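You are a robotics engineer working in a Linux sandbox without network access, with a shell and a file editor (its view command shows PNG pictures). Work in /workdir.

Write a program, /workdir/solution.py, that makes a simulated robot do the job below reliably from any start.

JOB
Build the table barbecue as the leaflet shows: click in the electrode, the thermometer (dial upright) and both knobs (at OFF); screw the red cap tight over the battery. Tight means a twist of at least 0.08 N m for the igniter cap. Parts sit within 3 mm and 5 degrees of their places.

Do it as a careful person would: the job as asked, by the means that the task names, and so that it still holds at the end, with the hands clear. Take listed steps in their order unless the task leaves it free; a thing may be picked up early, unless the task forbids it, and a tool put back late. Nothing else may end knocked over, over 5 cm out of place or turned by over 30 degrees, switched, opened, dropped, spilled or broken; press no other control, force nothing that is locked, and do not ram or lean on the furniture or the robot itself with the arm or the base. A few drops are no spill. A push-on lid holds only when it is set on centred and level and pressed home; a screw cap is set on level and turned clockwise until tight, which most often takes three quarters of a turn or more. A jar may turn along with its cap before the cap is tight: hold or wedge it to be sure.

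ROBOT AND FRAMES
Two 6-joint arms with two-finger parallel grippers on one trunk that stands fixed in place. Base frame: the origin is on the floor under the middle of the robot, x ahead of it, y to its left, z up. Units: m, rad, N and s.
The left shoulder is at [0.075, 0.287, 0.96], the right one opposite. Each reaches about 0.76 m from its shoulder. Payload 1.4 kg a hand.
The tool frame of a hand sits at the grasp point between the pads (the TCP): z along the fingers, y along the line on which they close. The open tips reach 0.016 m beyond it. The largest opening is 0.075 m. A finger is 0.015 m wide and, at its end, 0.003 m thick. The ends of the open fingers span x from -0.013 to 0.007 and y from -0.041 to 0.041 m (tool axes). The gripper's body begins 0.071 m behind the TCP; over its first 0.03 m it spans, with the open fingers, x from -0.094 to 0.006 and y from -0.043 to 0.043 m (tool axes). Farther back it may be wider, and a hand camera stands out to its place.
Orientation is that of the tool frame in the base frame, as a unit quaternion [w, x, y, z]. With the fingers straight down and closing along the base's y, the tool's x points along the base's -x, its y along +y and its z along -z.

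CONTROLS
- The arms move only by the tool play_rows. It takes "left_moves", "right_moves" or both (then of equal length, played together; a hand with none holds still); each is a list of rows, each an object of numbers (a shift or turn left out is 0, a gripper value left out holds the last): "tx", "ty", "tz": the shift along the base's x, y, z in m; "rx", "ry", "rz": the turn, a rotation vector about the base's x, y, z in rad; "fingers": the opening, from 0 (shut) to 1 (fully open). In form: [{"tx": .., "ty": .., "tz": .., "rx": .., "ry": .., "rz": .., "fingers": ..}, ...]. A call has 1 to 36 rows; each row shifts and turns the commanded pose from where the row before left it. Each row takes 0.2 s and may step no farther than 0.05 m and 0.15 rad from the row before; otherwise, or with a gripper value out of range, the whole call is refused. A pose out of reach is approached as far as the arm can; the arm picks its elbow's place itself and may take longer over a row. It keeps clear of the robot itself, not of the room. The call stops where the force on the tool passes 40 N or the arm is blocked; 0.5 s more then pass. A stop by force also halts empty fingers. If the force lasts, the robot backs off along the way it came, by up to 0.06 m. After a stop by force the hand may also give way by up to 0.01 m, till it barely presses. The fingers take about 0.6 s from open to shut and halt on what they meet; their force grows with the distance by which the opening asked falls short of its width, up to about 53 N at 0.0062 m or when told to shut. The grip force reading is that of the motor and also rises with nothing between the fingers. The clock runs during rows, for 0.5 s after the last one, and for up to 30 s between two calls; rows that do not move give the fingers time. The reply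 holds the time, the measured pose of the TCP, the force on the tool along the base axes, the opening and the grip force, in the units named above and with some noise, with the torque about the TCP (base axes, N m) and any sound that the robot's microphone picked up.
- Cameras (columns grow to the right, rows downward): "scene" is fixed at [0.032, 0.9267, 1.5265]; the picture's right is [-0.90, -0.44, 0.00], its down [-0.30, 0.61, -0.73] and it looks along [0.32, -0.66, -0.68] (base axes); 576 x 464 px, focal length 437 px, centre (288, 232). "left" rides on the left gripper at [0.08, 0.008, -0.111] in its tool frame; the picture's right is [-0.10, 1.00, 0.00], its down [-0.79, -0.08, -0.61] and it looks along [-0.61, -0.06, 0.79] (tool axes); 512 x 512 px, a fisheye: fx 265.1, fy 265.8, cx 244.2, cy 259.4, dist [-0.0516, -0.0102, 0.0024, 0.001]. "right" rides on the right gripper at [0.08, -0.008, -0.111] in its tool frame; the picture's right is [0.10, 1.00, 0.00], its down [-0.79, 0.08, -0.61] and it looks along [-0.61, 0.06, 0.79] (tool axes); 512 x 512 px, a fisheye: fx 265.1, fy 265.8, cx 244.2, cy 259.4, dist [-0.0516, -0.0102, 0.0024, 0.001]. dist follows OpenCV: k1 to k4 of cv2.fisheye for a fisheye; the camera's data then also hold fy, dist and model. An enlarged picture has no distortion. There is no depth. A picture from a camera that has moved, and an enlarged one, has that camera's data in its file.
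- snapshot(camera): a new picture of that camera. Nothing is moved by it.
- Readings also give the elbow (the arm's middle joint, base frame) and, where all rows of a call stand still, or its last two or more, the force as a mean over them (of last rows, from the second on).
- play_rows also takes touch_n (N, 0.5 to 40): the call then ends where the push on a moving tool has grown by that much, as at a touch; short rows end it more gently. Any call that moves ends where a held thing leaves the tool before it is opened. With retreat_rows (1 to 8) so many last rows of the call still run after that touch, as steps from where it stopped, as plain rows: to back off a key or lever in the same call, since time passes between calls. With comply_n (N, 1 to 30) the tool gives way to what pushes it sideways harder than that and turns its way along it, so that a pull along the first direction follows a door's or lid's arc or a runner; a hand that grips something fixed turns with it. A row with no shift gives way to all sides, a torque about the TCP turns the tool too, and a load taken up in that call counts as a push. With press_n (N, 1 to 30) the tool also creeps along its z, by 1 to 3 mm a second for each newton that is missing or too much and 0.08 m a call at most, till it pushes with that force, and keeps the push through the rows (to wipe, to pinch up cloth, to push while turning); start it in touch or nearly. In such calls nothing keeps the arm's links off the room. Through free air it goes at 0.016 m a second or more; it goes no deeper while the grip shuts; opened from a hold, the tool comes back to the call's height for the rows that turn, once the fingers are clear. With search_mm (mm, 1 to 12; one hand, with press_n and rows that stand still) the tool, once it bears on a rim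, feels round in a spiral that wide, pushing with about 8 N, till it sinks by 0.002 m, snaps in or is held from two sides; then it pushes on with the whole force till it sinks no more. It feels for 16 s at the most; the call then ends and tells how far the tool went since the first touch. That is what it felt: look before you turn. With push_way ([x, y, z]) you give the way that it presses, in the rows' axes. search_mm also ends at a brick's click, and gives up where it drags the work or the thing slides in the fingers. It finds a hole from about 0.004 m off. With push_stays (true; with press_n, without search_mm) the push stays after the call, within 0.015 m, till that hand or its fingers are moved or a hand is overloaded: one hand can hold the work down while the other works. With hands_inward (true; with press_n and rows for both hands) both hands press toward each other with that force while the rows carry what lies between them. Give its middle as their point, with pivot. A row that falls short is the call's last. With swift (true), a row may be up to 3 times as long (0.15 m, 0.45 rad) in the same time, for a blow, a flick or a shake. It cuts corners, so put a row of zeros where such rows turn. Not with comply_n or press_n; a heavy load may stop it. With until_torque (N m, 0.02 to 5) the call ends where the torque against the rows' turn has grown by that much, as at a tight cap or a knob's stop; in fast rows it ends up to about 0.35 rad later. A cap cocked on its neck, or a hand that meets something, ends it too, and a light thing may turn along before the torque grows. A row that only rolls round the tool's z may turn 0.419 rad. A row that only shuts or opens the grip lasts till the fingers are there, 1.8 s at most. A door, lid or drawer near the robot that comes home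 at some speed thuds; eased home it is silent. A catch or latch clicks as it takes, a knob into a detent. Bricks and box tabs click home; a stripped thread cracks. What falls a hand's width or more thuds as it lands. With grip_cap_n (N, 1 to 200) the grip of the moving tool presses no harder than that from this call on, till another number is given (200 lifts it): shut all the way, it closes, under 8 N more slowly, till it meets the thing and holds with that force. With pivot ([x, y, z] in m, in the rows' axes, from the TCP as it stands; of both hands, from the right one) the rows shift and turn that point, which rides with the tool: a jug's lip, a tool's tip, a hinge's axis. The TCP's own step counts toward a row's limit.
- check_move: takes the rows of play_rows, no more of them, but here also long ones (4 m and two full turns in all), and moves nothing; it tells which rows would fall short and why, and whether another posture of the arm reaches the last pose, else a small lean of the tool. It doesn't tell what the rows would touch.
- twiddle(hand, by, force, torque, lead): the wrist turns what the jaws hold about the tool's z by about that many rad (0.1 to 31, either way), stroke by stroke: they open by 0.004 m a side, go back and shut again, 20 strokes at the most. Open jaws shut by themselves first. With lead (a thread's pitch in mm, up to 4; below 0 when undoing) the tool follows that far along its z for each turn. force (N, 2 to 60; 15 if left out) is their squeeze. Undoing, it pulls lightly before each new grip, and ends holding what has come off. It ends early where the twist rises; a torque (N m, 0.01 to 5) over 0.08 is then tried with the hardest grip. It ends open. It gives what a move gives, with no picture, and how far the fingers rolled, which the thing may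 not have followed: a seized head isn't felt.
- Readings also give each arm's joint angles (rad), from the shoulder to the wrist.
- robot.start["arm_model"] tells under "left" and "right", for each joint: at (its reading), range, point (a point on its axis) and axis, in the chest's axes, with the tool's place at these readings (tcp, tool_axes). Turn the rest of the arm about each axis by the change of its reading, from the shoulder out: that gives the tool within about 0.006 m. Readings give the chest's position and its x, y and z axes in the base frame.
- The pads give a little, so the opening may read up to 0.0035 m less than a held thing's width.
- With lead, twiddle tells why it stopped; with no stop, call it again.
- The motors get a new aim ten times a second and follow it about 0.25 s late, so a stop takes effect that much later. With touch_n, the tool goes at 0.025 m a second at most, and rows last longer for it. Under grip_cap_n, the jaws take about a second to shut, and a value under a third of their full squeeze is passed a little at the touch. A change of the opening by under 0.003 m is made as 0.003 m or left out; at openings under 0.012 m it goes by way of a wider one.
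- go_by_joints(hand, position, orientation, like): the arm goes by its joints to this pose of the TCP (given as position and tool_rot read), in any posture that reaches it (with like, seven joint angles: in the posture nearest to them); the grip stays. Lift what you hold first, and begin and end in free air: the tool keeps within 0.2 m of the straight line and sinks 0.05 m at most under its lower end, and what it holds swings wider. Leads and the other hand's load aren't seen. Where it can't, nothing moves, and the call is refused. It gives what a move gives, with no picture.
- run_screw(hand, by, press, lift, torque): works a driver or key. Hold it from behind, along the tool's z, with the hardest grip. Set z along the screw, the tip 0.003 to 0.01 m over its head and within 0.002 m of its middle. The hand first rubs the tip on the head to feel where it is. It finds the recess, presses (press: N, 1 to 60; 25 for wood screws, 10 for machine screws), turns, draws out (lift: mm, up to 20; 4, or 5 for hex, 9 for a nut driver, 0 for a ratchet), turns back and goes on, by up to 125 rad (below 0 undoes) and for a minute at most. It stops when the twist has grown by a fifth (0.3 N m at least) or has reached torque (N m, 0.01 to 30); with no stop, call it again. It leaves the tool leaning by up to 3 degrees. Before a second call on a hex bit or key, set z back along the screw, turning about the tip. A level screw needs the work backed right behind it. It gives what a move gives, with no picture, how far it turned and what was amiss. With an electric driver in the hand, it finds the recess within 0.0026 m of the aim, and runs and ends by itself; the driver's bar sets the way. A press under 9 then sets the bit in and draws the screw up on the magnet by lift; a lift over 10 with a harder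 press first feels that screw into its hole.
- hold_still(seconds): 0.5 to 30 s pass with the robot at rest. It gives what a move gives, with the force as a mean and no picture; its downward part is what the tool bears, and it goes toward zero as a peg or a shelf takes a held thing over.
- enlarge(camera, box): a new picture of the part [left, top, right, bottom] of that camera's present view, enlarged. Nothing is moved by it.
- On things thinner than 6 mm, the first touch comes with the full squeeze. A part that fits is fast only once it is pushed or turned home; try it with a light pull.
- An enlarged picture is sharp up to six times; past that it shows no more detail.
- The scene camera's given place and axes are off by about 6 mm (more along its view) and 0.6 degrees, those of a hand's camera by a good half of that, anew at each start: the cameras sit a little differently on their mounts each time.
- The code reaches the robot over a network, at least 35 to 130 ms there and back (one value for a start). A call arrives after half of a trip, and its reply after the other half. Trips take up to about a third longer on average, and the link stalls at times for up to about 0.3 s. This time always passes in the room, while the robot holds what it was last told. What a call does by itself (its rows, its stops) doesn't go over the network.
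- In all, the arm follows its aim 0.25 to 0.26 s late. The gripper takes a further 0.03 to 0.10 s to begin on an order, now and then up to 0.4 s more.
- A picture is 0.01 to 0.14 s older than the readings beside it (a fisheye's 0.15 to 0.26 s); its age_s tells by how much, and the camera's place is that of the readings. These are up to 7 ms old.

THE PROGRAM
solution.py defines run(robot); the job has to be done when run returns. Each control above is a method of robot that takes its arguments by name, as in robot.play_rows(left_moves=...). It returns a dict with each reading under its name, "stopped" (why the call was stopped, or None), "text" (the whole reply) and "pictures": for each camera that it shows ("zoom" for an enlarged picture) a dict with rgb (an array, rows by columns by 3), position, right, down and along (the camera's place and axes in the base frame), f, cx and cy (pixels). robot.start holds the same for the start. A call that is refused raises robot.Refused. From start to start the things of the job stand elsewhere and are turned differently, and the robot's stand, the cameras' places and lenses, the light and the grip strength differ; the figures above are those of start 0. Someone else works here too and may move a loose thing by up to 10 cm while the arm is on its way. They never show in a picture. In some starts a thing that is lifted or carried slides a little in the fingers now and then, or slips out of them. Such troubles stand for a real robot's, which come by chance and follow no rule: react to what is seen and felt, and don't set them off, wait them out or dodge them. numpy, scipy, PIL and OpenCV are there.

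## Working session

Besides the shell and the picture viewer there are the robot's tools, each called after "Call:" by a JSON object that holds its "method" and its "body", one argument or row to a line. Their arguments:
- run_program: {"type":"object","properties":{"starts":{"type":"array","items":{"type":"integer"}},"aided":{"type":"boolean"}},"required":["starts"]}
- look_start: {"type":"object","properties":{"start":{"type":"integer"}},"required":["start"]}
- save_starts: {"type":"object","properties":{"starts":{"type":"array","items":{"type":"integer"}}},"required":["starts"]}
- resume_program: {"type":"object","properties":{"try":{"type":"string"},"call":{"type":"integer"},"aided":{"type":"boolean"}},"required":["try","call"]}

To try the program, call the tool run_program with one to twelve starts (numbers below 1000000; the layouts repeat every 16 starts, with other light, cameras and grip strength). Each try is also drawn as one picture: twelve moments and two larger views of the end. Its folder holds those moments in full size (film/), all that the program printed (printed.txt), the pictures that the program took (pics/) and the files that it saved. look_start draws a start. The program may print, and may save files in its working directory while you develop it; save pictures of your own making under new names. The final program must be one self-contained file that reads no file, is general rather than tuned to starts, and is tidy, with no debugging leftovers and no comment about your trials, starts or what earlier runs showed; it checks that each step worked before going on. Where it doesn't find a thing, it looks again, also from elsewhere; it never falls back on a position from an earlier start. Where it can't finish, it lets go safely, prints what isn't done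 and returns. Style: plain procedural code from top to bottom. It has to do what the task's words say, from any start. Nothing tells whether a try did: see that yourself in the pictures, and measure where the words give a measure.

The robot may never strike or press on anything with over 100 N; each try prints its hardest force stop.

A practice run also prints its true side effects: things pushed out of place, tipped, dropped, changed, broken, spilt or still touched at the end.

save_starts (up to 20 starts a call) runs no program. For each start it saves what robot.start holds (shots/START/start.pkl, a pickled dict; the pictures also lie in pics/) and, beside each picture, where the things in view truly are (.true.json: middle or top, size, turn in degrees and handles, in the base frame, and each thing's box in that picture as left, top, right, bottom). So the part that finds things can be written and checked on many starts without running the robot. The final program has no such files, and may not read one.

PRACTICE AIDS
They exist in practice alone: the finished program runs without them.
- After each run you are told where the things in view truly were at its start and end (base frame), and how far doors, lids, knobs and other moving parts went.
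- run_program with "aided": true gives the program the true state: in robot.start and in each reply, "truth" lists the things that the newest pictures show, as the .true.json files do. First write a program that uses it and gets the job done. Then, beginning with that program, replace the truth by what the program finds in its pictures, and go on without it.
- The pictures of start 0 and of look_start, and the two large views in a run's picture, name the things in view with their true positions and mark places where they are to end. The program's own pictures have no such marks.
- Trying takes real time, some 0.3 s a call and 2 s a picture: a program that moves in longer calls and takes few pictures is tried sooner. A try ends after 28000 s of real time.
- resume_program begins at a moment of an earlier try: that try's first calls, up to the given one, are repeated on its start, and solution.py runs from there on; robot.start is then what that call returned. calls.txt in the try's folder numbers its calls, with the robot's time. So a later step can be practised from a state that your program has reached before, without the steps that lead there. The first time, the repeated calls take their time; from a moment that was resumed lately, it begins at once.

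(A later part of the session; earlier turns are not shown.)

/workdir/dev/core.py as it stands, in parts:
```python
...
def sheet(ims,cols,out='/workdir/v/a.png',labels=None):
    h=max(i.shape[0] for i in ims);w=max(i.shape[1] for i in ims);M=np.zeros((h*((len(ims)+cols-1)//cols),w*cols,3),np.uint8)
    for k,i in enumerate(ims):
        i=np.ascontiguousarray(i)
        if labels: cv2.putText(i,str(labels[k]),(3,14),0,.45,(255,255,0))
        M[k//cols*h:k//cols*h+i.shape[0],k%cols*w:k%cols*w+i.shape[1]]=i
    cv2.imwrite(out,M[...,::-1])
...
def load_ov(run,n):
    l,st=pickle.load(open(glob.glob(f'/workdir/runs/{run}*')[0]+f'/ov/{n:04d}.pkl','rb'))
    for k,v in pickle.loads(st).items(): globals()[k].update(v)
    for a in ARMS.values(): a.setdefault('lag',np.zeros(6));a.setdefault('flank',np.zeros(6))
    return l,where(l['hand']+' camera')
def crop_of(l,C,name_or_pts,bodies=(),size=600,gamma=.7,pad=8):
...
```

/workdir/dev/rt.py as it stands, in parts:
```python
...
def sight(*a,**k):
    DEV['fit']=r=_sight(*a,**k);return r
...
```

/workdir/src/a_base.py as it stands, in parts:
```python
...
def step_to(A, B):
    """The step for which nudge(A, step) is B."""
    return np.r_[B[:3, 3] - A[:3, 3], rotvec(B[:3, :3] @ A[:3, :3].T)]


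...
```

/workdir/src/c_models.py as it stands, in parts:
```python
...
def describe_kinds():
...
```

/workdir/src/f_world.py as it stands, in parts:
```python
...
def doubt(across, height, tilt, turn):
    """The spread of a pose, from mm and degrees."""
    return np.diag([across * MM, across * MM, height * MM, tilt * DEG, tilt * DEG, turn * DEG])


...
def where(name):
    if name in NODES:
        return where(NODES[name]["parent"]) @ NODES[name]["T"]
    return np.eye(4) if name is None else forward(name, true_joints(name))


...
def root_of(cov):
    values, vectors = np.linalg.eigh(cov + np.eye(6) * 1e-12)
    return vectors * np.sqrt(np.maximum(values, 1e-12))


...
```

```bash
cd /workdir; cat src/k_handle.py; cat dev/core.py dev/truth.py dev/fake.py; cat lg; cat solution.py
```

```text
# ---------------------------------------------------------------- taking and laying down

SEATED = doubt(1, 1, 1, 1)


def look_at(name, hand):
    """A wide picture for the surroundings and the thing; whether it is where it is believed to be."""
    lens = picture(hand)
    observe("firebox", lens)
    return observe(name, lens)


def look_closely(name, hand):
    return observe(name, picture(hand, corners_of(name)))


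def opening_for(name, plan):
    """The widest opening, up to the usual one, that the neighbours leave room for."""
    tools, bodies = (where(name) @ plan["tool"])[None], obstacles(name)
    gaps = plan["width"] + np.linspace(kind_of(name)["slack"], 7 * MM, 4)
    return gaps[np.argmin([hand_crowding(tools, gap, bodies)[0] + 0.15 * k for k, gap in enumerate(gaps)])]


def way_out(hand, T, lift, gap, name):
    """Two poses that lead from T into the open: a little up, then up and aside if there is more room that way."""
    dots, bodies = hand_at(gap)["shell"]["dots"], obstacles(name)
    if holder_of(name):
        dots = np.vstack([dots, carry(NODES[name]["T"], kind_of(name)["shell"]["dots"][::2])])
    first = raised(T, min(lift, 0.012))
    asides = [(0, 0)] + [(r * np.cos(a), r * np.sin(a)) for r in (0.008, 0.018) for a in np.arange(8) * np.pi / 4]
    ends = np.array([shift(x, y, lift) @ T for x, y in asides])
    room = np.minimum(clearance(carry(ends, dots), bodies, 0.012), clearance(carry((first + ends) / 2, dots), bodies, 0.012))
    reach = np.minimum(arm_room(hand, joints_for(hand, ends)), 0.1)
    return first, ends[np.argmax(room + 0.2 * reach - 0.25 * norm(np.array(asides)))]


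def take(name, plan):
    hand, gap = plan["hand"], opening_for(name, plan)
    pad = carry(inverse(plan["tool"]), plan["point"])[None]

    def approach():
        T = where(name) @ plan["tool"]
        return (T,) + way_out(hand, T, lift_at(where(name)), gap, name)

    travel(hand, approach()[2], gap=gap)
    if not any([look_at(name, hand), look_closely(name, hand)]):
        raise Trouble("it is not where it was")
    home_in(hand, approach()[2], pad, 2.5 * MM, tries=3)
    glide(hand, approach()[1], 0.2, wait=2)
    look_closely(name, hand)
    T, low, high = approach()
    home_in(hand, low, pad, 1.2 * MM, 3 * DEG, 2 * DEG, 3)
    lower(hand, T, pad, 0.004)
    set_fingers(hand, 0, kind_of(name)["squeeze"])
    if abs(ARMS[hand]["gap"] - plan["width"]) > 5 * MM:
        set_fingers(hand, gap)
        glide(hand, low, 0.2, wait=0)
        glide(hand, high)
        raise Trouble("the fingers missed it")
    lift = lift_at(where(name))
    note_grip(name, hand, plan)
    for T in way_out(hand, where(hand), lift, ARMS[hand]["gap"], name):
        glide(hand, T, 0.25, wait=2)
    check_load(name, picture(hand, corners_of(name)))


def note_grip(name, hand, plan):
    """The jaws centre and square what they hold; it can still slide and turn between the pads."""
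    T = inverse(where(hand)) @ where(name)
    point = carry(T, plan["point"]) * (1, 0, 1)
    R = rot(np.cross(T[:3, :3] @ plan["tool"][:3, 1], (0, 1, 0))) @ T[:3, :3]
    T = pose(R, point - R @ plan["point"])
    arm = lever(T[:3, 3] - point)
    set_node(name, hand, T, arm @ np.diag([MM, 0.5 * MM, MM, 1.5 * DEG, 2 * DEG, 1.5 * DEG]), point=plan["point"],
             width=plan["width"], wander=arm @ np.diag([2 * MM, 0.3 * MM, 2 * MM, DEG, 4 * DEG, DEG]))


def check_load(name, lens):
    hand = holder_of(name)
    if ARMS[hand]["gap"] < NODES[name]["width"] - 6 * MM:
        raise Trouble("it slipped out")
    if observe(name, lens) is False and not observe(name, lens, 3):
        raise Trouble("it has shifted in the fingers")


def let_go(name, host, slack):
    hand = holder_of(name)
    reparent(name, host)
    set_fingers(hand, NODES[name]["width"] + slack)
    loosen(name, SEATED)
    NODES[name]["wander"] = SEATED
    for T in way_out(hand, where(hand), lift_at(where(name)), ARMS[hand]["gap"], name):
        glide(hand, T, 0.15, wait=2)


def tool_for(name, host, seat, height):
    """The tool's pose that holds the thing this high over a seat in the host's frame."""
    return raised(where(host) @ seat, height) @ inverse(NODES[name]["T"])


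def set_down(name, host, seat):
    """Stands the held thing on a flat place."""
    hand = holder_of(name)
    travel(hand, tool_for(name, host, seat, 0.03))
    lens = picture(hand)
    observe("firebox", lens)
    check_load(name, lens)
    foot = NODES[name]["T"][None, :3, 3]
    home_in(hand, tool_for(name, host, seat, 0.03), foot, 3 * MM, tries=2)
    glide(hand, tool_for(name, host, seat, 0.007), 0.2, wait=2)
    lower(hand, tool_for(name, host, seat, -0.008), foot, 0.002)
    let_go(name, host, 9 * MM)
    T = NODES[name]["T"]
    T = pose(rot(np.cross(T[:3, :3] @ seat[2, :3], UP)) @ T[:3, :3], (T[0, 3], T[1, 3], seat[2, 3]))
    set_node(name, host, T, doubt(3, 0.1, 0.1, 3), wander=ON_TABLE)
    if not look_at(name, hand):
        raise Trouble("it is not where it was put")


def seating(places, gate, home, twist, press=0, depth=-4):
    """Where a part goes in its host's frame (mm); the height over that at which it is lined up, the height under which
    it has found its way in and the height to aim at; how exactly it has to be turned; the force that clicks it home."""
    return dict(seats=[shift(*np.array(place) * MM) for place in places], gate=gate * MM, home=home * MM,
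                depth=depth * MM, twist=twist * DEG, press=press)


SEATS = {
    "electrode": seating([(-52, 0, 39.3)], 13.5, 5.5, 3, 20),
    "cup": seating([(0, 1.1, 29.5)], 12, 4, 0.7),
    "burner": seating([(80, 0, 41), (-80, 0, 41)], 14, 4, 0.5),
    "tent": seating([(0, 0, 72), (80, 0, 72), (-80, 0, 72)], 29, 4, 0.5),
    "grate": seating([(-63, 0, 97.5), (63, 0, 97.5)], 24, 4, 0.4),
    "knob": seating([(-80, -122, 95.5), (80, -122, 95.5)], 17.5, 7, 0.8, 20),
    "battery": seating([(0, -122, 60)], 43.5, 27, 3, depth=5),
    "cap": seating([(0, -122, 95)], 21, 8, 3, depth=0),
    "hood": seating([(0, 0, 108)], 15, 4, 0.5),
    "thermometer": seating([(0, -38, 45)], 28, 20, 1, 20),
}
PROBES = MM * np.array([(0, 0), (0, 0), (1.3, 0), (-1.3, 0), (0, 1.3), (0, -1.3), (2.5, 0), (-2.5, 0)])


def host_of(name):
    return "hood" if name == "thermometer" else "firebox"


def look_at_seat(name, seat, closely=True):
    hand, host = holder_of(name), host_of(name)
    lens = picture(hand)
    observe(host, lens)
    if closely and kind_of(name)["shell"]["high"][1] < 0.03:
        lens = picture(hand, corners_of(name))
    check_load(name, lens)


def line_up(name, seat, height, tolerance, lean):
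    """Looks and corrects in turn until the held part is over its seat."""
    hand, twist = holder_of(name), SEATS[NODES[name]["kind"]]["twist"]
    for turn in range(4):
        look_at_seat(name, seat, closely=turn == 0)
        aim, foot = tool_for(name, host_of(name), seat, height), NODES[name]["T"][None, :3, 3]
        if home_in(hand, aim, foot, tolerance * (1 + turn / 5), lean, twist, 3):
            return


def seat_error(name, seat):
    return step_to(seat, inverse(where(host_of(name))) @ where(name))


def feed_in(name, seat):
    """Lowers the held part into its seat; where it comes to rest on a rim, it is lifted and tried a little aside."""
    hand, host, rule = holder_of(name), host_of(name), SEATS[NODES[name]["kind"]]
    lift = max(lift_at(where(host) @ seat), rule["gate"] + 0.008)
    travel(hand, tool_for(name, host, seat, lift))
    line_up(name, seat, lift, 2 * MM, 1.2 * DEG)
    glide(hand, tool_for(name, host, seat, rule["gate"] + MM), 0.2, wait=2)
    across = (inverse(where(host)) @ where(hand))[:2, 1]
    for ahead, aside in PROBES:
        tried = shift(*aside * across + ahead * across[::-1] * (1, -1), 0) @ seat
        line_up(name, tried, rule["gate"], 0.65 * MM, 2.5 * DEG)
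        foot = NODES[name]["T"][None, :3, 3]
        lower(hand, tool_for(name, host, tried, rule["depth"]), foot)
        look_at_seat(name, seat)
        height = seat_error(name, seat)[2]
        if height < rule["home"]:
            return
        if height < rule["gate"] - 7 * MM:
            glide(hand, raised(where(hand), rule["gate"] + 5 * MM - height), 0.1)
            glide(hand, tool_for(name, host, seat, rule["gate"] + MM), 0.1)
        else:
            shove(hand, foot, max(rule["gate"] - height, 3 * MM) * UP)
    raise Trouble("it does not go in")


def press_home(name, seat):
    hand, force = holder_of(name), SEATS[NODES[name]["kind"]]["press"]
    for push in (force, 1.5 * force):
        RIG["heard"] = ""
        play(hand, [{}] * 15, press_n=push, push_way=[0, 0, -1])
        play(hand, [{}] * 6, press_n=1, push_way=[0, 0, -1])
        look_at_seat(name, seat)
        if "snap" in RIG["heard"]:
            return
    raise Trouble("it does not click")


def put_in(name, seat):
    hand = holder_of(name)
    feed_in(name, seat)
    if SEATS[NODES[name]["kind"]]["press"]:
        press_home(name, seat)
    let_go(name, host_of(name), 7 * MM)
    look_at(name, hand)
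    look_closely(name, hand)


def fit_part(name, seats):
    for _ in range(4):
        plan = plan_move(name, host_of(name), seats)
        if plan["cost"] >= NEVER:
            raise Trouble("no way to hold it")
        if not holder_of(name):
            take(name, plan)
        if plan["seated"]:
            return put_in(name, plan["pose"])
        set_down(name, plan["host"], plan["pose"])


import os
os.environ['OPENBLAS_NUM_THREADS']='1'
import glob,pickle,time,sys,json
for _f in sorted(glob.glob('/workdir/src/[a-y]_*.py')): exec(compile(open(_f).read(),_f,'exec'))
np.set_printoptions(precision=4,suppress=True,linewidth=170)
def cpose(p): return pose(Rotation.from_matrix(np.array([p['right'],p['down'],p['along']]).T).as_matrix(),p['position'])
def draw(lens,bodies,sc=1.5,others=(),col=(255,0,255),crop=None,sp=3):
    im=cv2.resize(lens['rgb'],None,fx=sc,fy=sc,interpolation=cv2.INTER_CUBIC)
    for i,(m,T) in enumerate(bodies):
        e=edge_points(lens,m,T,[b for j,b in enumerate(bodies) if j!=i]+list(others),sp)
        for u in e['pixel']:
            x,y=(u*sc).astype(int);im[y,x]=col
            if sc>1.4: im[y-1:y+1,x-1:x+1]=col
    return im
def sheet(ims,cols,out='/workdir/v/a.png',labels=None):
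    h=max(i.shape[0] for i in ims);w=max(i.shape[1] for i in ims);M=np.zeros((h*((len(ims)+cols-1)//cols),w*cols,3),np.uint8)
    for k,i in enumerate(ims):
        i=np.ascontiguousarray(i)
        if labels: cv2.putText(i,str(labels[k]),(3,14),0,.45,(255,255,0))
        M[k//cols*h:k//cols*h+i.shape[0],k%cols*w:k%cols*w+i.shape[1]]=i
    cv2.imwrite(out,M[...,::-1])
def refine(build,p,groups,fixed=(),iters=8,scan=3.0,prior=2.0,pose_sd=(0.004,0.02),verbose=True,sp=4):
    """groups: dicts with views [(lens,C)], T, others; refines shape p and each T"""
    p=dict(p);keys=[k for k in p if k not in fixed];K=len(keys)
    for it in range(iters):
        M={}
        for arg in {v[2:] for g in groups for v in g['views']}:
            m=build(p,*arg);M[arg]=m,np.stack([(build({**p,k:p[k]+0.01},*arg)['points']-m['points'])/0.01 for k in keys],-1)
        data=[]
        for g in groups:
            Js,Jp,pl,st=[],[],[],[]
            for lens,C,*arg in g['views']:
                m,dV=M[tuple(arg)]
                B=inverse(C);e=edge_points(lens,m,B@g['T'],[(a,B@S) for a,S in g.get('others',[])],sp)
                if len(e['P'])<5: continue
                J=pixel_motion(lens,e,C,g['T'][:3,3]);a,b=m['edges'][e['edge'],:2].T;s=e['share'][:,None,None]
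                Js.append(np.einsum('ij,ijk->ik',J[:,:3]@g['T'][:3,:3],dV[a]*(1-s)+dV[b]*s));Jp.append(J)
                f=nearby_edges(lens,e,int(np.clip(np.median(norm(J[:,:3]))*scan*MM+3,6,40)),8);pl.append(f[0]);st.append(f[1])
            data.append([np.vstack(x) for x in (Js,Jp,pl,st)])
        Js=np.vstack([d[0] for d in data]);pl=np.vstack([d[2] for d in data]);st=np.vstack([d[3] for d in data])
        dp=np.zeros(K);cur=np.zeros(len(Js))
        if it<iters-2:
            for k in np.random.permutation(K):
                i=np.flatnonzero(abs(Js[:,k])>0.05)
                if len(i)<10: continue
                ts=np.linspace(-scan,scan,25)
                sc=[(st[i]*np.exp(-.5*((pl[i]-(cur[i]+Js[i,k]*t)[:,None])/1.2)**2)).max(1).mean()-0.002*t*t for t in ts]
                dp[k]=ts[np.argmax(sc)];cur+=Js[:,k]*dp[k]
        dx=[np.zeros(6) for g in groups];W=np.diag(1/np.repeat(pose_sd,3)**2)
        for wd in (1.8,1.4,1.1,1,1):
            H=np.eye(K)/prior**2*10;r=np.zeros(K);back=[];tot=[]
            for (A,B,pl,st),x,g in zip(data,dx,groups):
                mt=st*np.exp(-.5*((pl-(A@dp+B@x)[:,None])/wd)**2);j=mt.argmax(1);w=mt[np.arange(len(j)),j];aim=pl[np.arange(len(j)),j];tot.append(w.mean())
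                Hb=np.linalg.inv(B.T*w@B+g.get('W',W));AB=A.T*w@B;rb=B.T@(w*aim)
                H+=A.T*w@A-AB@Hb@AB.T;r+=A.T@(w*aim)-AB@Hb@rb;back.append((Hb,AB,rb))
            dp=np.linalg.solve(H,r);dx=[Hb@(rb-AB.T@dp) for Hb,AB,rb in back]
        for k,d in zip(keys,dp): p[k]=round(float(p[k]+d),2)
        for g,x,t in zip(groups,dx,tot): g['T']=nudge(g['T'],x);g['score']=t
        if verbose: print(it,round(np.mean(tot),3),round(min(tot),2),round(abs(dp).max(),2),end=' | ')
    print();print('dict('+','.join(f'{k}={v:g}' for k,v in p.items())+')')
    return p

def rpose(r,h): return pose(Rotation.from_quat(r[h+'_tool_rot'],scalar_first=True).as_matrix(),r[h+'_position'])
def camspread(C,T,dp=0.005,dr=0.03): return np.block([[np.eye(3)*dp,-skew(T[:3,3]-C[:3,3])*dr],[np.zeros((3,3)),np.eye(3)*dr]])

def reset():
    NODES.clear();BELIEF['cov']=np.zeros((0,0))
    for h in HANDS: ARMS[h].clear();ARMS[h].update(errors=np.zeros(18),heading=np.zeros(6),flank=np.zeros(6),lag=np.zeros(6),force=np.zeros(3),torque=np.zeros(3),friction=FRICTION)
def read_of(h,q): return shift(*-ARMS[h]['errors'][FOOT])@forward(h,q)
def replay(l):
    h=l['hand'];ARMS[h]['gap']=l['gap'];note_pose(h,read_of(h,l['q']))
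    if 'other' in l: note_pose(other(h),read_of(other(h),l['other']))
def load_ov(run,n):
    l,st=pickle.load(open(glob.glob(f'/workdir/runs/{run}*')[0]+f'/ov/{n:04d}.pkl','rb'))
    for k,v in pickle.loads(st).items(): globals()[k].update(v)
    for a in ARMS.values(): a.setdefault('lag',np.zeros(6));a.setdefault('flank',np.zeros(6))
    return l,where(l['hand']+' camera')
def crop_of(l,C,name_or_pts,bodies=(),size=600,gamma=.7,pad=8):
    u=project(l,carry(inverse(C),corners_of(name_or_pts) if isinstance(name_or_pts,str) else name_or_pts));m=(u.max(0)+u.min(0))/2;h=np.ptp(u,axis=0).max()/2+pad;s=size/2/h
    im=cv2.warpAffine(l['rgb'],np.array([[s,0,size/2-s*m[0]+s/2-.5],[0,s,size/2-s*m[1]+s/2-.5]]),(size,size),flags=cv2.INTER_CUBIC);im=(255*(im/255)**gamma).astype(np.uint8);B=inverse(C)
    for i,(ms,T) in enumerate(bodies):
        e=edge_points(l,ms,B@T,[(a,B@S) for j,(a,S) in enumerate(bodies) if j!=i],max(5/s,1))
        for x,y in ((e['pixel']-m)*s+size/2).astype(int):
            if 0<x<size and 0<y<size: im[y-1:y+1,x-1:x+1]=(255,0,255)
    return im
ROOM={0:(.716,.203),1:(.766,.253),2:(.766,.253),3:(.766,.203),4:(.766,.203),5:(.716,.103),6:(.616,.253),7:(.716,.203),8:(.766,.203),9:(.666,.203),10:(.716,.203),11:(.716,.253),12:(.666,.253),13:(.716,.153),14:(.716,.253),15:(.716,.203)}
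STAND={0:(.232,.028),1:(.257,.013),2:(.28,.02),3:(.243,-.015),4:(.261,-.03),5:(.22,.003),6:(.209,.008),7:(.287,-.02),8:(.25,.013),9:(.218,.02),10:(.222,-.018),11:(.241,.036),12:(.252,.002),13:(.248,-.026),14:(.233,.024),15:(.24,-.018)}
def all_truth(s):
    T={}
    for f in glob.glob(f'/workdir/shots/{s%16}/pics/*.true.json'):
        for t in json.load(open(f))['things']: T[t['name'],tuple(t['centre'])]=t
    return list(T.values())
def truth_kind(t): return {'tube':'burner','block':'rack'}.get(t['name'].split()[-1],t['name'].split()[-1])
def truth_pose(t):
    k=truth_kind(t);T=pose(rot_z(t['yaw']*DEG),[*t['centre'][:2],t['foot_top_z'][0]-.74])
    if k=='firebox': T=T@shift(0,.0305,0)
    if k=='knob': T=T@shift(0,-.001,0)
    if k in('electrode','thermometer','battery'): T=pose(rot_z(t['yaw']*DEG)@rot_y(t['tilt']*DEG),np.array(t['centre'])-[0,0,.74])@shift(0,0,-t['size'][2]/2)
    elif t.get('tilt',0)>2: T=T@pose(rot_y(t['tilt']*DEG))
    return T
def enter_truth(tr,s,sd=1):
    RIG['surveyed']=True
    cnt={}
    for t in tr:
        k=truth_kind(t);cnt[k]=cnt.get(k,0)+1;n=k+(f' {cnt[k]}' if k in('burner','tent','grate','knob') else '')
        set_node(n,'table',truth_pose(t),doubt(sd,.1,.05,sd),kind=k,wander=ON_TABLE if k!='firebox' else doubt(1.5,0,0,.7))
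        if k=='firebox': set_node('stand','table',shift(*ROOM[s%16],0)@shift(.0124,.0064,0),doubt(8,0,0,.5),kind='stand',wander=doubt(0,0,0,0))
# kinematic stand-in for the robot: checks plans and routes offline
import os;os.environ['OPENBLAS_NUM_THREADS']='1'
os.makedirs('/tmp/fake',exist_ok=True)
exec(open('/workdir/dev/rt.py').read())
class Fake:
    Refused=Exception
    def __init__(s,st): s.start=st;s.t=0;s.T={h:pose(Rotation.from_quat(st[h+'_tool_rot'],scalar_first=True).as_matrix(),st[h+'_position']) for h in HANDS};s.g={h:.075 for h in HANDS};s.low=(1,'')
    def play_rows(s,left_moves=(),right_moves=(),**o):
        stop=None
        for h,rows in zip(HANDS,(left_moves,right_moves)):
            for r in rows:
                st=np.array([r.get(k,0) for k in('tx','ty','tz','rx','ry','rz')]);assert norm(st[:3])<=.05 and norm(st[3:])<=.15
                s.T[h]=nudge(s.T[h],st);s.t+=.2
                if 'fingers' in r: s.g[h]=r['fingers']*.075 or DEV['width']
                if joint_room(joints_for(h,s.T[h]))<0: print('LIMIT',h,joints_for(h,s.T[h]))
        rep=dict(stopped=stop,time_s=s.t,heard='snap' if 'press_n' in o else None)
        for h in HANDS:
            rep.update({h+'_position':s.T[h][:3,3],h+'_tool_rot':Rotation.from_matrix(s.T[h][:3,:3]).as_quat(scalar_first=True),h+'_joint angles':np.insert(joints_for(h,s.T[h]),2,0),h+'_finger_gap':s.g[h],h+'_force':[0,0,0],h+'_wrist_torque':[0,0,0],h+'_gripper_force':0})
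        return rep
FRICTION[:]=1e-9;BACKLASH[:]=0
def picture(h,around=None): return dict(hand=h)
def observe(*a,**k): return True
def save(t): pass
def tell(*a): pass
_take=take
def take(n,p): DEV['width']=p['width'];DEV['w']+=p['hand'][0];_take(n,p)
def fake_start(s):
    os.chdir('/tmp/fake');open('log.txt','w');st=pickle.load(open(f'/workdir/shots/{s}/start.pkl','rb'));RIG['robot']=Proxy(Fake(st));NODES.clear();BELIEF['cov']=np.zeros((0,0));begin_belief(st);enter_truth(all_truth(s),s)
if __name__=='__main__':
    describe_kinds();only=[a for a in sys.argv[1:] if not a.isdigit()]
    for s in [int(a) for a in sys.argv[1:] if a.isdigit()]:
        fake_start(s);o=[]
        for k in SEATS:
            for n,seat in zip(things(k),SEATS[k]['seats']):
                t=time.time();DEV['w']=''
                try:
                    if not only or k in only: fit_part(n,[seat]);o.append(f"{n[:3]}:{DEV['w']}"+(f'({time.time()-t:.0f}s)' if time.time()-t>15 else ''))
                except Trouble as e: o.append(f"{n}:{DEV['w']} **{e}**")
                set_node(n,host_of(n),seat,SEATED)
        print(s,' '.join(o),f"robot {DEV['t']:.0f}s",flush=True)
#!/bin/bash
# lg RUN [from] [to] : condensed log
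f=$(ls -d /workdir/runs/$1*|head -1)/log.txt
awk -v a=${2:-0} -v b=${3:-99999} '($1+0>=a && $1+0<=b) || $1 !~ /^[0-9]+$/' $f | sed 's/  */ /g; s/\[ /[/g; s/ \]/]/g' | cut -c1-${W:-150}
exec(open('/workdir/dev/rt.py').read())
def job(robot):
    DEV['quiet']=True;real_start(robot)
def run(robot): dev_run(robot,job)
```

```bash
cd /workdir; W=110 ./lg 037_start22 | grep -E 'cand|TRAVEL|FOUND' | head -90
```

```text
 0 0 cand stand None W m 0.39 s 0.44 c 0.16 b -0.39 v 0.77 err nan nan
 0 0 TRAVEL left [400. 368. 952.] tilt 0
 0 0 TRAVEL right [230. -490. 870.] tilt 0
 7 14 cand firebox 7 W m 0.63 s 0.37 c 0.63 b 0.15 v 0.97 err 26 3
 7 14 cand firebox 7 W m -0.00 s 0.27 c -0.46 b -0.46 v 0.47 err 215 151
 7 14 cand firebox 7 W m 0.29 s 0.37 c 0.01 b -0.27 v 0.72 err 308 173
 7 14 TRAVEL left [435. 256. 919.] tilt 6
 9 21 cand firebox 9 W m 0.62 s 0.43 c 0.49 b 0.06 v 0.96 err 18 0
 9 21 cand firebox 9 W m 0.14 s 0.27 c -0.01 b -0.43 v 0.88 err 109 14
 9 21 cand firebox 9 W m 0.22 s 0.30 c 0.27 b -0.64 v 0.69 err 135 0
 9 21 TRAVEL left [293. 152. 953.] tilt 0
 11 27 cand firebox 11 W m 0.67 s 0.40 c 0.66 b 0.18 v 0.93 err 16 3
 11 27 cand firebox 11 W m 0.00 s 0.22 c -0.20 b -0.38 v 0.48 err 185 66
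 11 27 cand firebox 11 W m 0.02 s 0.25 c -0.15 b -0.59 v 0.60 err 162 34
 11 27 TRAVEL left [298. 583. 955.] tilt 6
 13 35 cand firebox 13 W m 0.19 s 0.33 c -0.02 b -0.45 v 0.98 err 373 173
 13 35 cand firebox 13 W m 0.00 s 0.42 c 0.54 b -0.74 v 0.52 err 77 90
 13 35 TRAVEL left [444. 564. 950.] tilt 23
 15 38 cand firebox 15 W m 0.00 s 0.33 c 0.32 b -0.57 v 0.42 err 331 172
 15 38 cand firebox 15 W m 0.00 s 0.25 c 0.11 b -0.65 v 0.34 err 224 153
 15 38 TRAVEL right [373. 171. 936.] tilt 34
 15 38 TRAVEL left [220. 480. 970.] tilt 0
 20 50 cand firebox 20 W m 0.84 s 0.57 c 0.77 b -0.13 v 1.00 err 25 4
 20 50 cand hood 20 W m 0.00 s 0.48 c 0.59 b -0.51 v 0.23 err 3 0
 20 50 cand hood 20 W m -0.00 s 0.00 c -1.00 b -1.00 v 0.00 err 266 31
 20 50 cand hood 20 W m -0.00 s 0.00 c -0.82 b -0.13 v 0.01 err 177 129
 20 50 cand grate 1 20 W m 0.72 s 0.55 c 0.87 b -0.59 v 0.86 err 4 3
 21 50 cand grate 1 21 Z m 0.98 s 0.69 c 0.93 b -0.26 v 0.88 err 4 0
 21 50 cand grate 2 20 W m 0.33 s 0.34 c 0.24 b -0.37 v 1.00 err 66 90
 21 50 cand grate 2 20 W m 0.43 s 0.45 c 0.22 b -0.36 v 0.94 err 65 0
 21 50 cand grate 2 20 W m 0.00 s 0.59 c 0.86 b -0.59 v 0.52 err 39 13
 21 50 cand tent 1 20 W m 0.23 s 0.19 c 0.68 b -0.79 v 0.85 err 733 49
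 21 50 cand tent 1 20 W m 0.38 s 0.34 c 0.75 b -0.89 v 0.97 err 711 84
 21 50 cand tent 1 20 W m 0.28 s 0.23 c 0.71 b -0.79 v 0.94 err 742 76
 21 50 cand rack 20 W m -0.00 s 0.32 c -0.11 b -0.95 v 0.67 err nan nan
 21 50 cand rack 20 W m -0.00 s 0.18 c -0.48 b -0.95 v 0.79 err nan nan
 21 50 cand rack 20 W m 0.09 s 0.38 c 0.02 b -0.98 v 0.89 err nan nan
 21 50 cand burner 1 20 W m 0.29 s 0.27 c 0.67 b -0.84 v 1.00 err 974 152
 21 50 cand burner 1 20 W m 0.33 s 0.38 c 0.47 b -0.78 v 0.88 err 919 65
 21 50 cand burner 1 20 W m 0.25 s 0.24 c 0.65 b -0.84 v 1.00 err 977 144
 21 50 cand cup 20 W m 0.38 s 0.57 c 0.17 b -0.87 v 0.81 err 676 81
 21 50 cand cup 20 W m 0.24 s 0.48 c 0.00 b -0.80 v 0.94 err 708 32
 21 50 cand cup 20 W m 0.32 s 0.57 c 0.04 b -0.89 v 1.00 err 756 74
 21 50 cand thermometer 20 W m 0.33 s 0.36 c -0.08 b 0.14 v 1.00 err 434 45
 21 50 cand thermometer 20 W m 0.59 s 0.58 c 0.04 b 0.03 v 1.00 err 535 17
 22 50 cand thermometer 22 Z m 0.55 s 0.57 c -0.01 b -0.06 v 1.00 err 522 17
 22 50 cand thermometer 20 W m 0.31 s 0.40 c 0.24 b -0.65 v 0.81 err 645 34
 22 50 cand knob 1 20 W m 0.38 s 0.44 c 0.58 b -0.98 v 0.97 err 512 113
 22 50 cand knob 1 20 W m 0.45 s 0.40 c 0.51 b -0.54 v 0.97 err 467 107
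 22 50 cand knob 1 20 W m 0.41 s 0.45 c 0.52 b -0.85 v 1.00 err 545 110
 22 50 cand battery 20 W m 0.35 s 0.49 c 0.24 b -0.79 v 0.98 err 895 90
 22 50 cand battery 20 W m -0.10 s 0.37 c -0.71 b -0.60 v 1.00 err 662 90
 22 50 cand battery 20 W m 0.00 s 0.31 c 0.35 b -0.87 v 0.63 err 854 90
 22 50 cand electrode 20 W m 0.74 s 0.62 c 0.76 b -0.61 v 0.84 err 730 90
 23 50 cand electrode 23 Z m 0.39 s 0.30 c 0.46 b -0.31 v 1.00 err 740 90
 23 50 cand electrode 20 W m 0.71 s 0.39 c 0.94 b -0.20 v 1.00 err 864 90
 24 50 cand electrode 24 Z m -0.05 s 0.20 c -0.17 b -0.59 v 1.00 err 863 90
 24 50 cand electrode 20 W m 0.54 s 0.32 c 0.68 b -0.14 v 1.00 err 810 90
 25 50 cand electrode 25 Z m 0.38 s 0.24 c 0.60 b -0.31 v 1.00 err 814 90
 25 50 TRAVEL right [271. 73. 956.] tilt 11
 27 74 cand hood 27 W m 0.00 s 0.29 c 0.19 b -0.54 v 0.26 err 70 115
 27 74 cand hood 27 W m -0.00 s 0.18 c -0.21 b -0.45 v 0.32 err 92 174
 27 74 cand grate 2 27 W m 0.00 s 0.59 c 0.70 b 0.35 v 0.41 err 26 1
 27 74 cand grate 2 27 W m 0.55 s 0.31 c 0.64 b -0.05 v 0.88 err 71 89
 28 74 cand grate 2 28 Z m 0.26 s 0.21 c 0.29 b -0.22 v 0.90 err 82 39
 28 74 cand grate 2 27 W m 0.00 s 0.39 c 0.84 b -0.46 v 0.43 err 49 74
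 28 74 cand tent 1 27 W m 1.04 s 0.70 c 0.87 b 0.63 v 1.00 err 3 0
 29 74 cand tent 1 29 Z m 1.08 s 0.75 c 0.82 b 0.71 v 1.00 err 1 0
 29 74 cand tent 2 27 W m 1.19 s 0.80 c 0.97 b 0.53 v 1.00 err 3 0
 30 74 cand tent 2 30 Z m 1.12 s 0.73 c 0.97 b 0.31 v 1.00 err 1 0
 30 74 cand tent 3 27 W m 1.05 s 0.82 c 0.58 b 0.49 v 1.00 err 5 0
 31 74 cand tent 3 31 Z m 1.05 s 0.85 c 0.52 b 0.53 v 1.00 err 3 1
 31 74 cand rack 27 W m 0.50 s 0.37 c 0.58 b -0.36 v 0.94 err nan nan
 31 74 cand rack 27 W m 0.34 s 0.35 c -0.02 b 0.28 v 0.99 err nan nan
 31 74 cand rack 27 W m 0.33 s 0.29 c 0.41 b -0.43 v 1.00 err nan nan
 31 74 cand burner 1 27 W m 0.21 s 0.33 c 0.09 b -0.54 v 1.00 err 262 177
 31 74 cand burner 1 27 W m 0.18 s 0.32 c -0.13 b -0.29 v 1.00 err 235 8
 31 74 cand burner 1 27 W m 0.25 s 0.27 c -0.06 b 0.06 v 0.98 err 245 93
 31 74 cand cup 27 W m 0.68 s 0.72 c -0.09 b 0.58 v 1.00 err 5 0
 32 74 cand cup 32 Z m 0.69 s 0.70 c -0.03 b 0.70 v 1.00 err 2 0
 32 74 cand thermometer 27 W m 0.59 s 0.67 c -0.20 b 0.73 v 1.00 err 172 125
 33 74 cand thermometer 33 Z m 0.35 s 0.33 c 0.06 b 0.76 v 1.00 err 177 54
 33 74 cand thermometer 27 W m 0.39 s 0.58 c -0.03 b -0.59 v 1.00 err 688 55
 33 74 cand thermometer 27 W m 0.36 s 0.40 c 0.06 b -0.22 v 1.00 err 652 72
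 33 74 cand knob 1 27 W m 0.80 s 0.67 c 0.33 b 0.67 v 1.00 err 6 110
 34 74 cand knob 1 34 Z m 0.83 s 0.66 c 0.43 b 0.73 v 1.00 err 3 114
 34 74 cand knob 2 27 W m 0.43 s 0.46 c 0.58 b -0.89 v 1.00 err 538 112
 34 74 cand knob 2 27 W m 0.44 s 0.41 c 0.53 b -0.61 v 1.00 err 505 112
 34 74 cand knob 2 27 W m 0.62 s 0.48 c 0.55 b -0.27 v 1.00 err 484 111
 35 74 cand knob 2 35 Z m 0.30 s 0.23 c 0.16 b 0.07 v 1.00 err 489 112
```

```bash
cd /workdir; cat dev/t39.py; cat dev/t12.py; cat mont.py; ls runs | tail -30; nproc; free -g
```

```text
exec(open('/workdir/dev/core.py').read());exec(open('/workdir/dev/truth.py').read());describe_kinds()
np.set_printoptions(precision=2)
def mid(k,T): return carry(T,(KINDS[k]['shell']['low']+KINDS[k]['shell']['high'])/2)
def REPORT(name,lens,results):
    k=name.split()[0];off=inverse(where('firebox')) if k not in('firebox','stand') else None
    for r in list(results):
        T=r['T'] if off is None else TH['firebox'][1]@off@r['T']
        c=[(norm(mid(k,T)-mid(k,A)),A) for kk,A in TH.values() if kk==k]
        e,A=min(c,key=lambda c:c[0]) if c else (np.nan,T)
        turn=min(norm(step_to(T,B)[3:]) for B in alike(KINDS[k],A)) if k!='knob' else 0
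        ALL.append((S,VI,k,r is results[0],e,turn,r['score'],r['colour'],r['shown'],r['merit'],r['count']))
    bad=results and k not in('stand','firebox') and not (ALL[-len(results)][4]<.023 and (ALL[-len(results)][5]<.4 or k in('electrode','thermometer')) or k=='rack' and results[0]['merit']>.85)
    if results and results[0]['merit']>.55 and k not in('stand','firebox'):
        r=results[0];b=KINDS[k]['shell'];pts=carry(r['T'],np.stack(np.meshgrid(*zip(b['low'],b['high'])),-1).reshape(-1,3))
        CROPS.append((bool(bad),k,f"{S}@{VI} {r['score']:.2f} {r['colour']:.2f}",crop_of(lens,where(lens['hand']+' camera'),pts,[(KINDS[k]['mesh'],r['T'])],140,1,14),r['merit']))
    if bad and GATE: results[0]['merit']=0
    if results and results[0]['merit']>.55: a=ALL[-len(results)];OUT.append(f"{name}@{VI} {a[4]*1000:.0f}mm {a[5]/DEG:.0f}° {a[9]:.2f}"+('<<<' if a[4]>(.03 if k in('stand','firebox') else .012) or a[5]>.3 else ''))
ALL=[];GATE=1;CROPS=[]
for S in map(int,sys.argv[1:]):
    t0=time.time();d=pickle.load(open(f'/workdir/dev/cal{S}.pkl','rb'));reset();begin_belief(d['start']);OUT=[];VI=-1
    TH=d['things'];TH['stand']=('stand',shift(*ROOM[S%16],d['table'])@shift(.0124,.0064,0))
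    for t in all_truth(S):
        k=truth_kind(t)
        if k in KINDS and not any(k==a for a,b in TH.values()): TH[k]=(k,raised(truth_pose(t),.74))
    for h in HANDS: find_own_fingers(h,dict(ARMS[h]['lens'],hand=h))
    find_stand(dict(d['start']['pictures']['scene'],hand='scene'))
    if not things('stand'): print(S,'no stand');continue
    for VI,v in enumerate(d['views']):
        l=v['lens'];replay(l);scan(l);find_own_fingers(l['hand'],l);v['C']=where(l['hand']+' camera');l.pop('odds',None);l.pop('tones',None)
    print(S,f'{time.time()-t0:.0f}s','; '.join(OUT),'MISSING',[k for k in STOCK if len(things(k))<STOCK[k]],flush=True)
    pickle.dump(dict(views=d['views'],things={n:(NODES[n]['kind'],where(n)) for n in things()}),open(f'/tmp/found{S}.pkl','wb'))
pickle.dump(ALL,open(f'/tmp/A{sys.argv[1]}.pkl','wb'))
pickle.dump(CROPS,open(f'/tmp/C{sys.argv[1]}.pkl','wb'))
exec(open('/workdir/dev/core.py').read());exec(open('/workdir/dev/truth.py').read())
describe_kinds()
only=[a for a in sys.argv[1:] if not a.isdigit()]
for s in [int(a) for a in sys.argv[1:] if a.isdigit()]:
    st=pickle.load(open(f'shots/{s}/start.pkl','rb'));begin_belief(st);enter_truth(all_truth(s),s)
    o=[]
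    for k in SEATS:
        for n,seat in zip(things(k),SEATS[k]['seats']):
            t=time.time();w=n[:4]+n[-1]*n[-1].isdigit()+':'
            for i in range(3):
                if only and k not in only: break
                p=plan_move(n,host_of(n),[seat]);R=p['tool'][:3,:3]
                if i==0: c=p['cost']
                if c>=NEVER: w+='XXX';break
                w+=f"{p['hand'][0]}{np.degrees(np.arctan2(-R[2,0],-R[2,2])):.0f}"+('/' if abs(R[2,1])>.3 else '')
                if p['seated']: w+=f'={c:.1f}';break
                w+='>' if p['host']=='table' else '^';set_node(n,p['host'],p['pose'],SEATED)
            if not only or k in only: o.append(w+(f'({time.time()-t:.0f}s)' if time.time()-t>6 else ''))
            set_node(n,host_of(n),seat,SEATED)
    print(s,' '.join(o),flush=True)
import sys
from PIL import Image, ImageDraw
# mont.py out cols scale files...
out,cols,sc=sys.argv[1],int(sys.argv[2]),float(sys.argv[3]); fs=sys.argv[4:]
ims=[Image.open(f).convert('RGB') for f in fs]
ims=[i.resize((int(i.width*sc),int(i.height*sc)),Image.LANCZOS) for i in ims]
w=max(i.width for i in ims);h=max(i.height for i in ims)
M=Image.new('RGB',(w*cols,h*((len(ims)+cols-1)//cols)))
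for k,(i,f) in enumerate(zip(ims,fs)):
    ImageDraw.Draw(i).text((2,2),f.split('/')[-1][:-4],fill=(255,255,0))
    M.paste(i,((k%cols)*w,(k//cols)*h))
M.save(out)
019_start21
019_start22
019_start24
019_start25
019_start28
019_start29
019_start30
020_start6
021_start6
022_start6
023_start6
024_start6
025_start6
026_start12
026_start6
027_start12
027_start6
028_start12
028_start6
029_start6
030_start12
030_start6
031_start12
032_start12
033_start12
034_start12
035_start12
036_start12
037_start17
037_start22
2
               total        used        free      shared  buff/cache   available
Mem:               3           0           3           0           0           3
Swap:              0           0           0
```

```bash
cd /workdir; rm -f v/a.png; python mont.py v/a.png 3 0.75 runs/037_start22/ov/0007.png runs/037_start22/ov/0009.png runs/037_start22/ov/0013.png runs/037_start22/ov/0015.png runs/037_start22/ov/0020.png runs/037_start22/ov/0027.png; W=110 ./lg 037_start22 | grep -E 'cand (hood|therm)|TRAVEL|FOUND|see firebox' | tail -n +20 | head -90
```

```text
 32 74 cand thermometer 27 W m 0.59 s 0.67 c -0.20 b 0.73 v 1.00 err 172 125
 33 74 cand thermometer 33 Z m 0.35 s 0.33 c 0.06 b 0.76 v 1.00 err 177 54
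 33 74 cand thermometer 27 W m 0.39 s 0.58 c -0.03 b -0.59 v 1.00 err 688 55
 33 74 cand thermometer 27 W m 0.36 s 0.40 c 0.06 b -0.22 v 1.00 err 652 72
 36 74 TRAVEL right [432. 7. 951.] tilt 23
 38 92 see firebox 38 W True 0.61 681 -2.3 0.6 -0.2 |0.1 0.2 0.1
 38 92 cand hood 38 W m -0.00 s 0.19 c -0.40 b -0.66 v 0.27 err 71 11
 40 92 cand thermometer 38 W m 0.00 s 0.38 c -0.09 b 0.20 v 0.54 err 369 29
 40 92 cand thermometer 38 W m 0.30 s 0.33 c -0.07 b 0.12 v 0.81 err 352 64
 40 92 cand thermometer 38 W m 0.43 s 0.46 c 0.38 b -0.63 v 1.00 err 427 77
 40 92 TRAVEL right [302. -80. 954.] tilt 0
 42 105 see firebox 42 W True 0.53 258 -2.0 -0.1 -1.4 |-0.1 -0.0 0.5
 43 105 cand thermometer 42 W m 0.50 s 0.49 c 0.04 b 0.63 v 1.00 err 122 49
 44 105 cand thermometer 44 Z m 0.32 s 0.30 c 0.03 b 0.70 v 1.00 err 119 57
 44 105 cand thermometer 42 W m 0.30 s 0.34 c -0.09 b 0.17 v 1.00 err 296 39
 44 105 cand thermometer 42 W m 0.42 s 0.43 c -0.02 b 0.57 v 1.00 err 126 70
 47 105 TRAVEL right [432. -131. 929.] tilt 40
 49 114 see firebox 49 W True 0.55 415 2.6 0.9 4.7 |0.3 -0.2 -0.2
 49 114 cand thermometer 49 W m 0.40 s 0.44 c 0.38 b -0.65 v 1.00 err 422 89
 49 114 cand thermometer 49 W m 0.44 s 0.48 c 0.04 b -0.19 v 1.00 err 397 82
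 49 114 cand thermometer 49 W m 0.36 s 0.46 c -0.24 b 0.01 v 0.97 err 343 92
 49 114 TRAVEL left [410. 308. 914.] tilt 0
 49 114 TRAVEL right [230. -490. 870.] tilt 0
 52 126 see firebox 52 W False 0.32 1118 0.0 0.0 0.0 |-0.0 -0.0 0.0
 52 126 cand hood 52 W m 0.57 s 0.41 c 0.80 b -0.52 v 0.83 err 36 2
 52 126 cand hood 52 W m -0.16 s 0.12 c -0.08 b -0.83 v 0.91 err 126 119
 52 126 cand hood 52 W m 0.00 s 0.25 c 0.01 b -0.52 v 0.56 err 94 2
 53 126 cand thermometer 52 W m 0.34 s 0.55 c -0.16 b -0.46 v 1.00 err 746 136
 53 126 cand thermometer 52 W m 0.20 s 0.44 c -0.20 b -0.53 v 0.97 err 724 138
 53 126 cand thermometer 52 W m 0.38 s 0.58 c -0.12 b -0.52 v 1.00 err 787 135
 53 126 TRAVEL left [422. 241. 914.] tilt 0
 55 133 see firebox 55 W False 0.34 1092 -0.0 -0.0 0.0 |0.0 0.0 -0.0
 55 133 cand hood 55 W m 0.00 s 0.17 c 0.15 b -0.47 v 0.32 err 97 74
 55 133 cand hood 55 W m -0.00 s 0.08 c -0.59 b -0.55 v 0.58 err 204 152
 55 133 cand thermometer 55 W m 0.38 s 0.38 c 0.00 b 0.51 v 1.00 err 203 57
 55 133 cand thermometer 55 W m 0.43 s 0.43 c 0.26 b -0.34 v 1.00 err 263 64
 55 133 cand thermometer 55 W m 0.62 s 0.56 c 0.15 b 0.17 v 0.98 err 410 16
 56 133 cand thermometer 56 Z m 0.28 s 0.33 c -0.11 b 0.17 v 1.00 err 421 42
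 56 133 TRAVEL left [276. 152. 953.] tilt 0
 58 142 see firebox 58 W False 0.36 812 0.0 0.0 0.0 |-0.0 -0.0 -0.0
 58 142 cand hood 58 W m -0.00 s 0.13 c -0.48 b -0.67 v 0.58 err 179 162
 58 142 cand hood 58 W m -0.00 s 0.16 c -0.28 b -0.26 v 0.29 err 157 78
 58 142 cand thermometer 58 W m 0.52 s 0.48 c 0.10 b 0.32 v 0.96 err 153 46
 59 142 cand thermometer 59 Z m 0.30 s 0.42 c -0.20 b -0.12 v 1.00 err 136 36
 59 142 cand thermometer 58 W m 0.56 s 0.51 c 0.12 b 0.18 v 1.00 err 92 49
 60 142 cand thermometer 60 Z m 0.27 s 0.37 c -0.25 b 0.17 v 0.96 err 102 87
 60 142 cand thermometer 58 W m 0.71 s 0.62 c 0.22 b 0.39 v 1.00 err 217 49
 61 142 cand thermometer 61 Z m 0.53 s 0.48 c 0.13 b 0.48 v 1.00 err 220 46
 61 142 TRAVEL left [266. 605. 913.] tilt 0
 63 154 cand hood 63 W m 0.66 s 0.43 c 0.78 b -0.26 v 0.94 err 30 4
 63 154 cand hood 63 W m -0.27 s 0.13 c -0.59 b -0.55 v 0.99 err 160 0
 63 154 cand hood 63 W m -0.03 s 0.09 c 0.15 b -0.60 v 0.69 err 171 17
 63 154 cand thermometer 63 W m 0.41 s 0.47 c -0.03 b -0.16 v 0.99 err 841 11
 63 154 cand thermometer 63 W m 0.41 s 0.60 c -0.31 b -0.20 v 0.92 err 885 46
 63 154 cand thermometer 63 W m 0.23 s 0.44 c -0.04 b -0.64 v 1.00 err 773 69
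 63 154 TRAVEL left [439. 563. 953.] tilt 17
 65 161 see firebox 65 W True 0.55 50 6.2 4.3 -0.2 |0.4 -0.5 0.4
 65 161 cand hood 65 W m 0.55 s 0.40 c 0.85 b -0.64 v 1.00 err 23 4
 65 161 cand hood 65 W m -0.14 s 0.18 c -0.21 b -0.77 v 0.88 err 115 89
 65 161 cand hood 65 W m -0.00 s 0.18 c 0.07 b -0.71 v 0.98 err 161 97
 65 161 cand thermometer 65 W m -0.00 s 0.00 c -0.16 b -0.02 v 0.04 err 806 74
 65 161 cand thermometer 65 W m 0.52 s 0.59 c 0.11 b -0.37 v 0.92 err 605 110
 66 161 cand thermometer 66 Z m 0.29 s 0.39 c -0.25 b 0.18 v 1.00 err 645 71
 66 161 cand thermometer 65 W m 0.54 s 0.58 c 0.01 b -0.15 v 1.00 err 640 73
 67 161 cand thermometer 67 Z m 0.32 s 0.42 c -0.01 b -0.33 v 1.00 err 639 73
 67 161 TRAVEL right [387. 123. 918.] tilt 46
 67 161 TRAVEL left [220. 480. 970.] tilt 0
 71 178 see firebox 71 W True 0.68 720 -3.7 0.9 0.8 |0.1 0.2 0.3
 71 178 cand hood 71 W m -0.00 s 0.12 c 0.33 b -0.86 v 0.03 err 18 1
 71 178 cand thermometer 71 W m 0.29 s 0.36 c 0.35 b -0.68 v 1.00 err 952 76
 71 178 cand thermometer 71 W m 0.00 s 0.38 c 0.29 b -0.64 v 0.63 err 899 136
 71 178 cand thermometer 71 W m 0.00 s 0.56 c -0.32 b -0.94 v 0.70 err 869 43
 71 178 TRAVEL right [242. 84. 917.] tilt 6
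 73 184 see firebox 73 W True 0.63 553 3.3 -0.2 2.9 |0.1 -0.4 -0.1
 73 184 cand thermometer 73 W m 0.31 s 0.33 c -0.05 b 0.25 v 1.00 err 437 42
 73 184 cand thermometer 73 W m 0.70 s 0.66 c 0.11 b 0.06 v 1.00 err 572 24
 74 184 cand thermometer 74 Z m 0.56 s 0.55 c 0.09 b -0.10 v 1.00 err 565 24
 74 184 cand thermometer 73 W m 0.63 s 0.69 c -0.11 b -0.05 v 0.96 err 683 24
 75 184 cand thermometer 75 Z m 0.42 s 0.55 c -0.33 b 0.02 v 0.98 err 682 24
 75 184 TRAVEL right [421. -7. 954.] tilt 17
 77 190 see firebox 77 W True 0.59 584 -2.5 -1.1 -2.0 |-0.1 0.3 0.0
 77 190 cand thermometer 77 W m 0.38 s 0.43 c -0.11 b 0.41 v 0.96 err 341 141
 77 190 cand thermometer 77 W m 0.19 s 0.51 c -0.14 b -0.89 v 0.87 err 895 111
 77 190 cand thermometer 77 W m 0.00 s 0.39 c -0.07 b -0.57 v 0.74 err 893 139
 77 190 TRAVEL right [253. -88. 954.] tilt 0
 79 196 see firebox 79 W True 0.60 178 0.7 -0.4 0.1 |-0.1 -0.1 0.0
 80 196 cand thermometer 79 W m 0.68 s 0.62 c 0.14 b 0.34 v 1.00 err 4 62
 81 196 cand thermometer 81 Z m 0.58 s 0.61 c -0.07 b 0.39 v 1.00 err 4 64
 81 196 cand thermometer 79 W m 0.37 s 0.40 c -0.02 b -0.07 v 0.81 err 365 81
 81 196 cand thermometer 79 W m 0.23 s 0.47 c -0.14 b -0.62 v 1.00 err 147 123
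```

View /workdir/v/a.png

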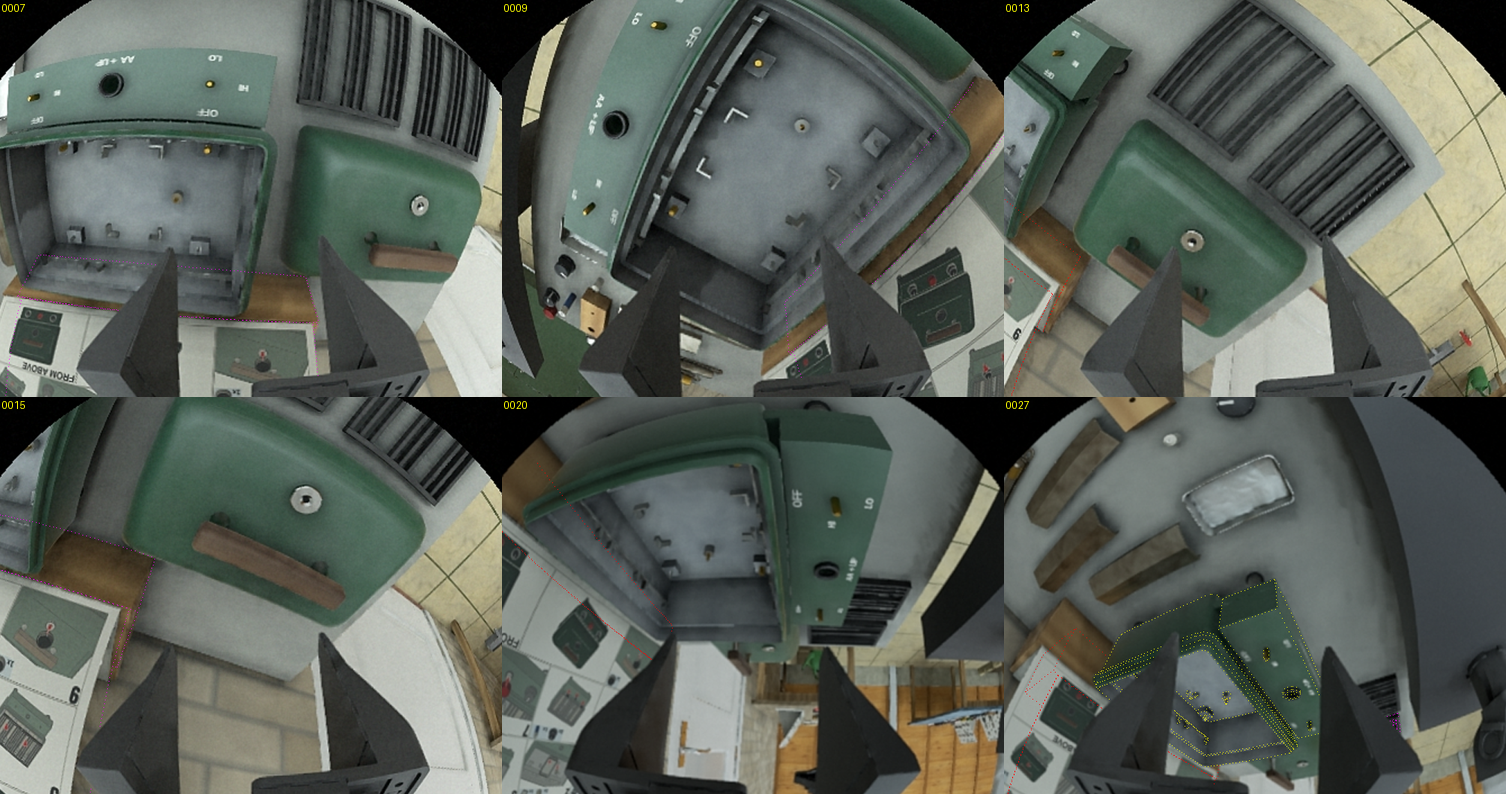

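```bash
cd /workdir; cat > dev/t44.py <<'E'
exec(open('/workdir/dev/core.py').read());describe_kinds()
ims=[]
for run,n,k in(('030_start6',72,'grate 2'),('030_start6',73,'grate 2')):
    l,C=load_ov(run,n);ims.append(crop_of(l,C,k,[],500,.6))
    r=sight(k,l,root_of(doubt(3,1,1,3)**2),10,1);print(r['score'],r['count'],step_to(where(k),r['T'])*1000)
    ims.append(crop_of(l,C,k,[(KINDS['grate']['mesh'],r['T'])],500,.6))
l,C=load_ov('037_start22',81);ims.append(cv2.resize(l['rgb'],(500,500)))
l,C=load_ov('037_start22',79);ims.append(cv2.resize(l['rgb'],(500,500)))
sheet(ims,3)
E
rm -f v/a.png; python dev/t44.py
```

```text
0.5082198293994439 802 [-0.6635 -8.3196  0.4956 32.7077 -1.1212 30.6807]
0.3698036822965664 804 [ -4.6264  -7.3009   0.7167 -11.4073   2.08    30.6536]
```

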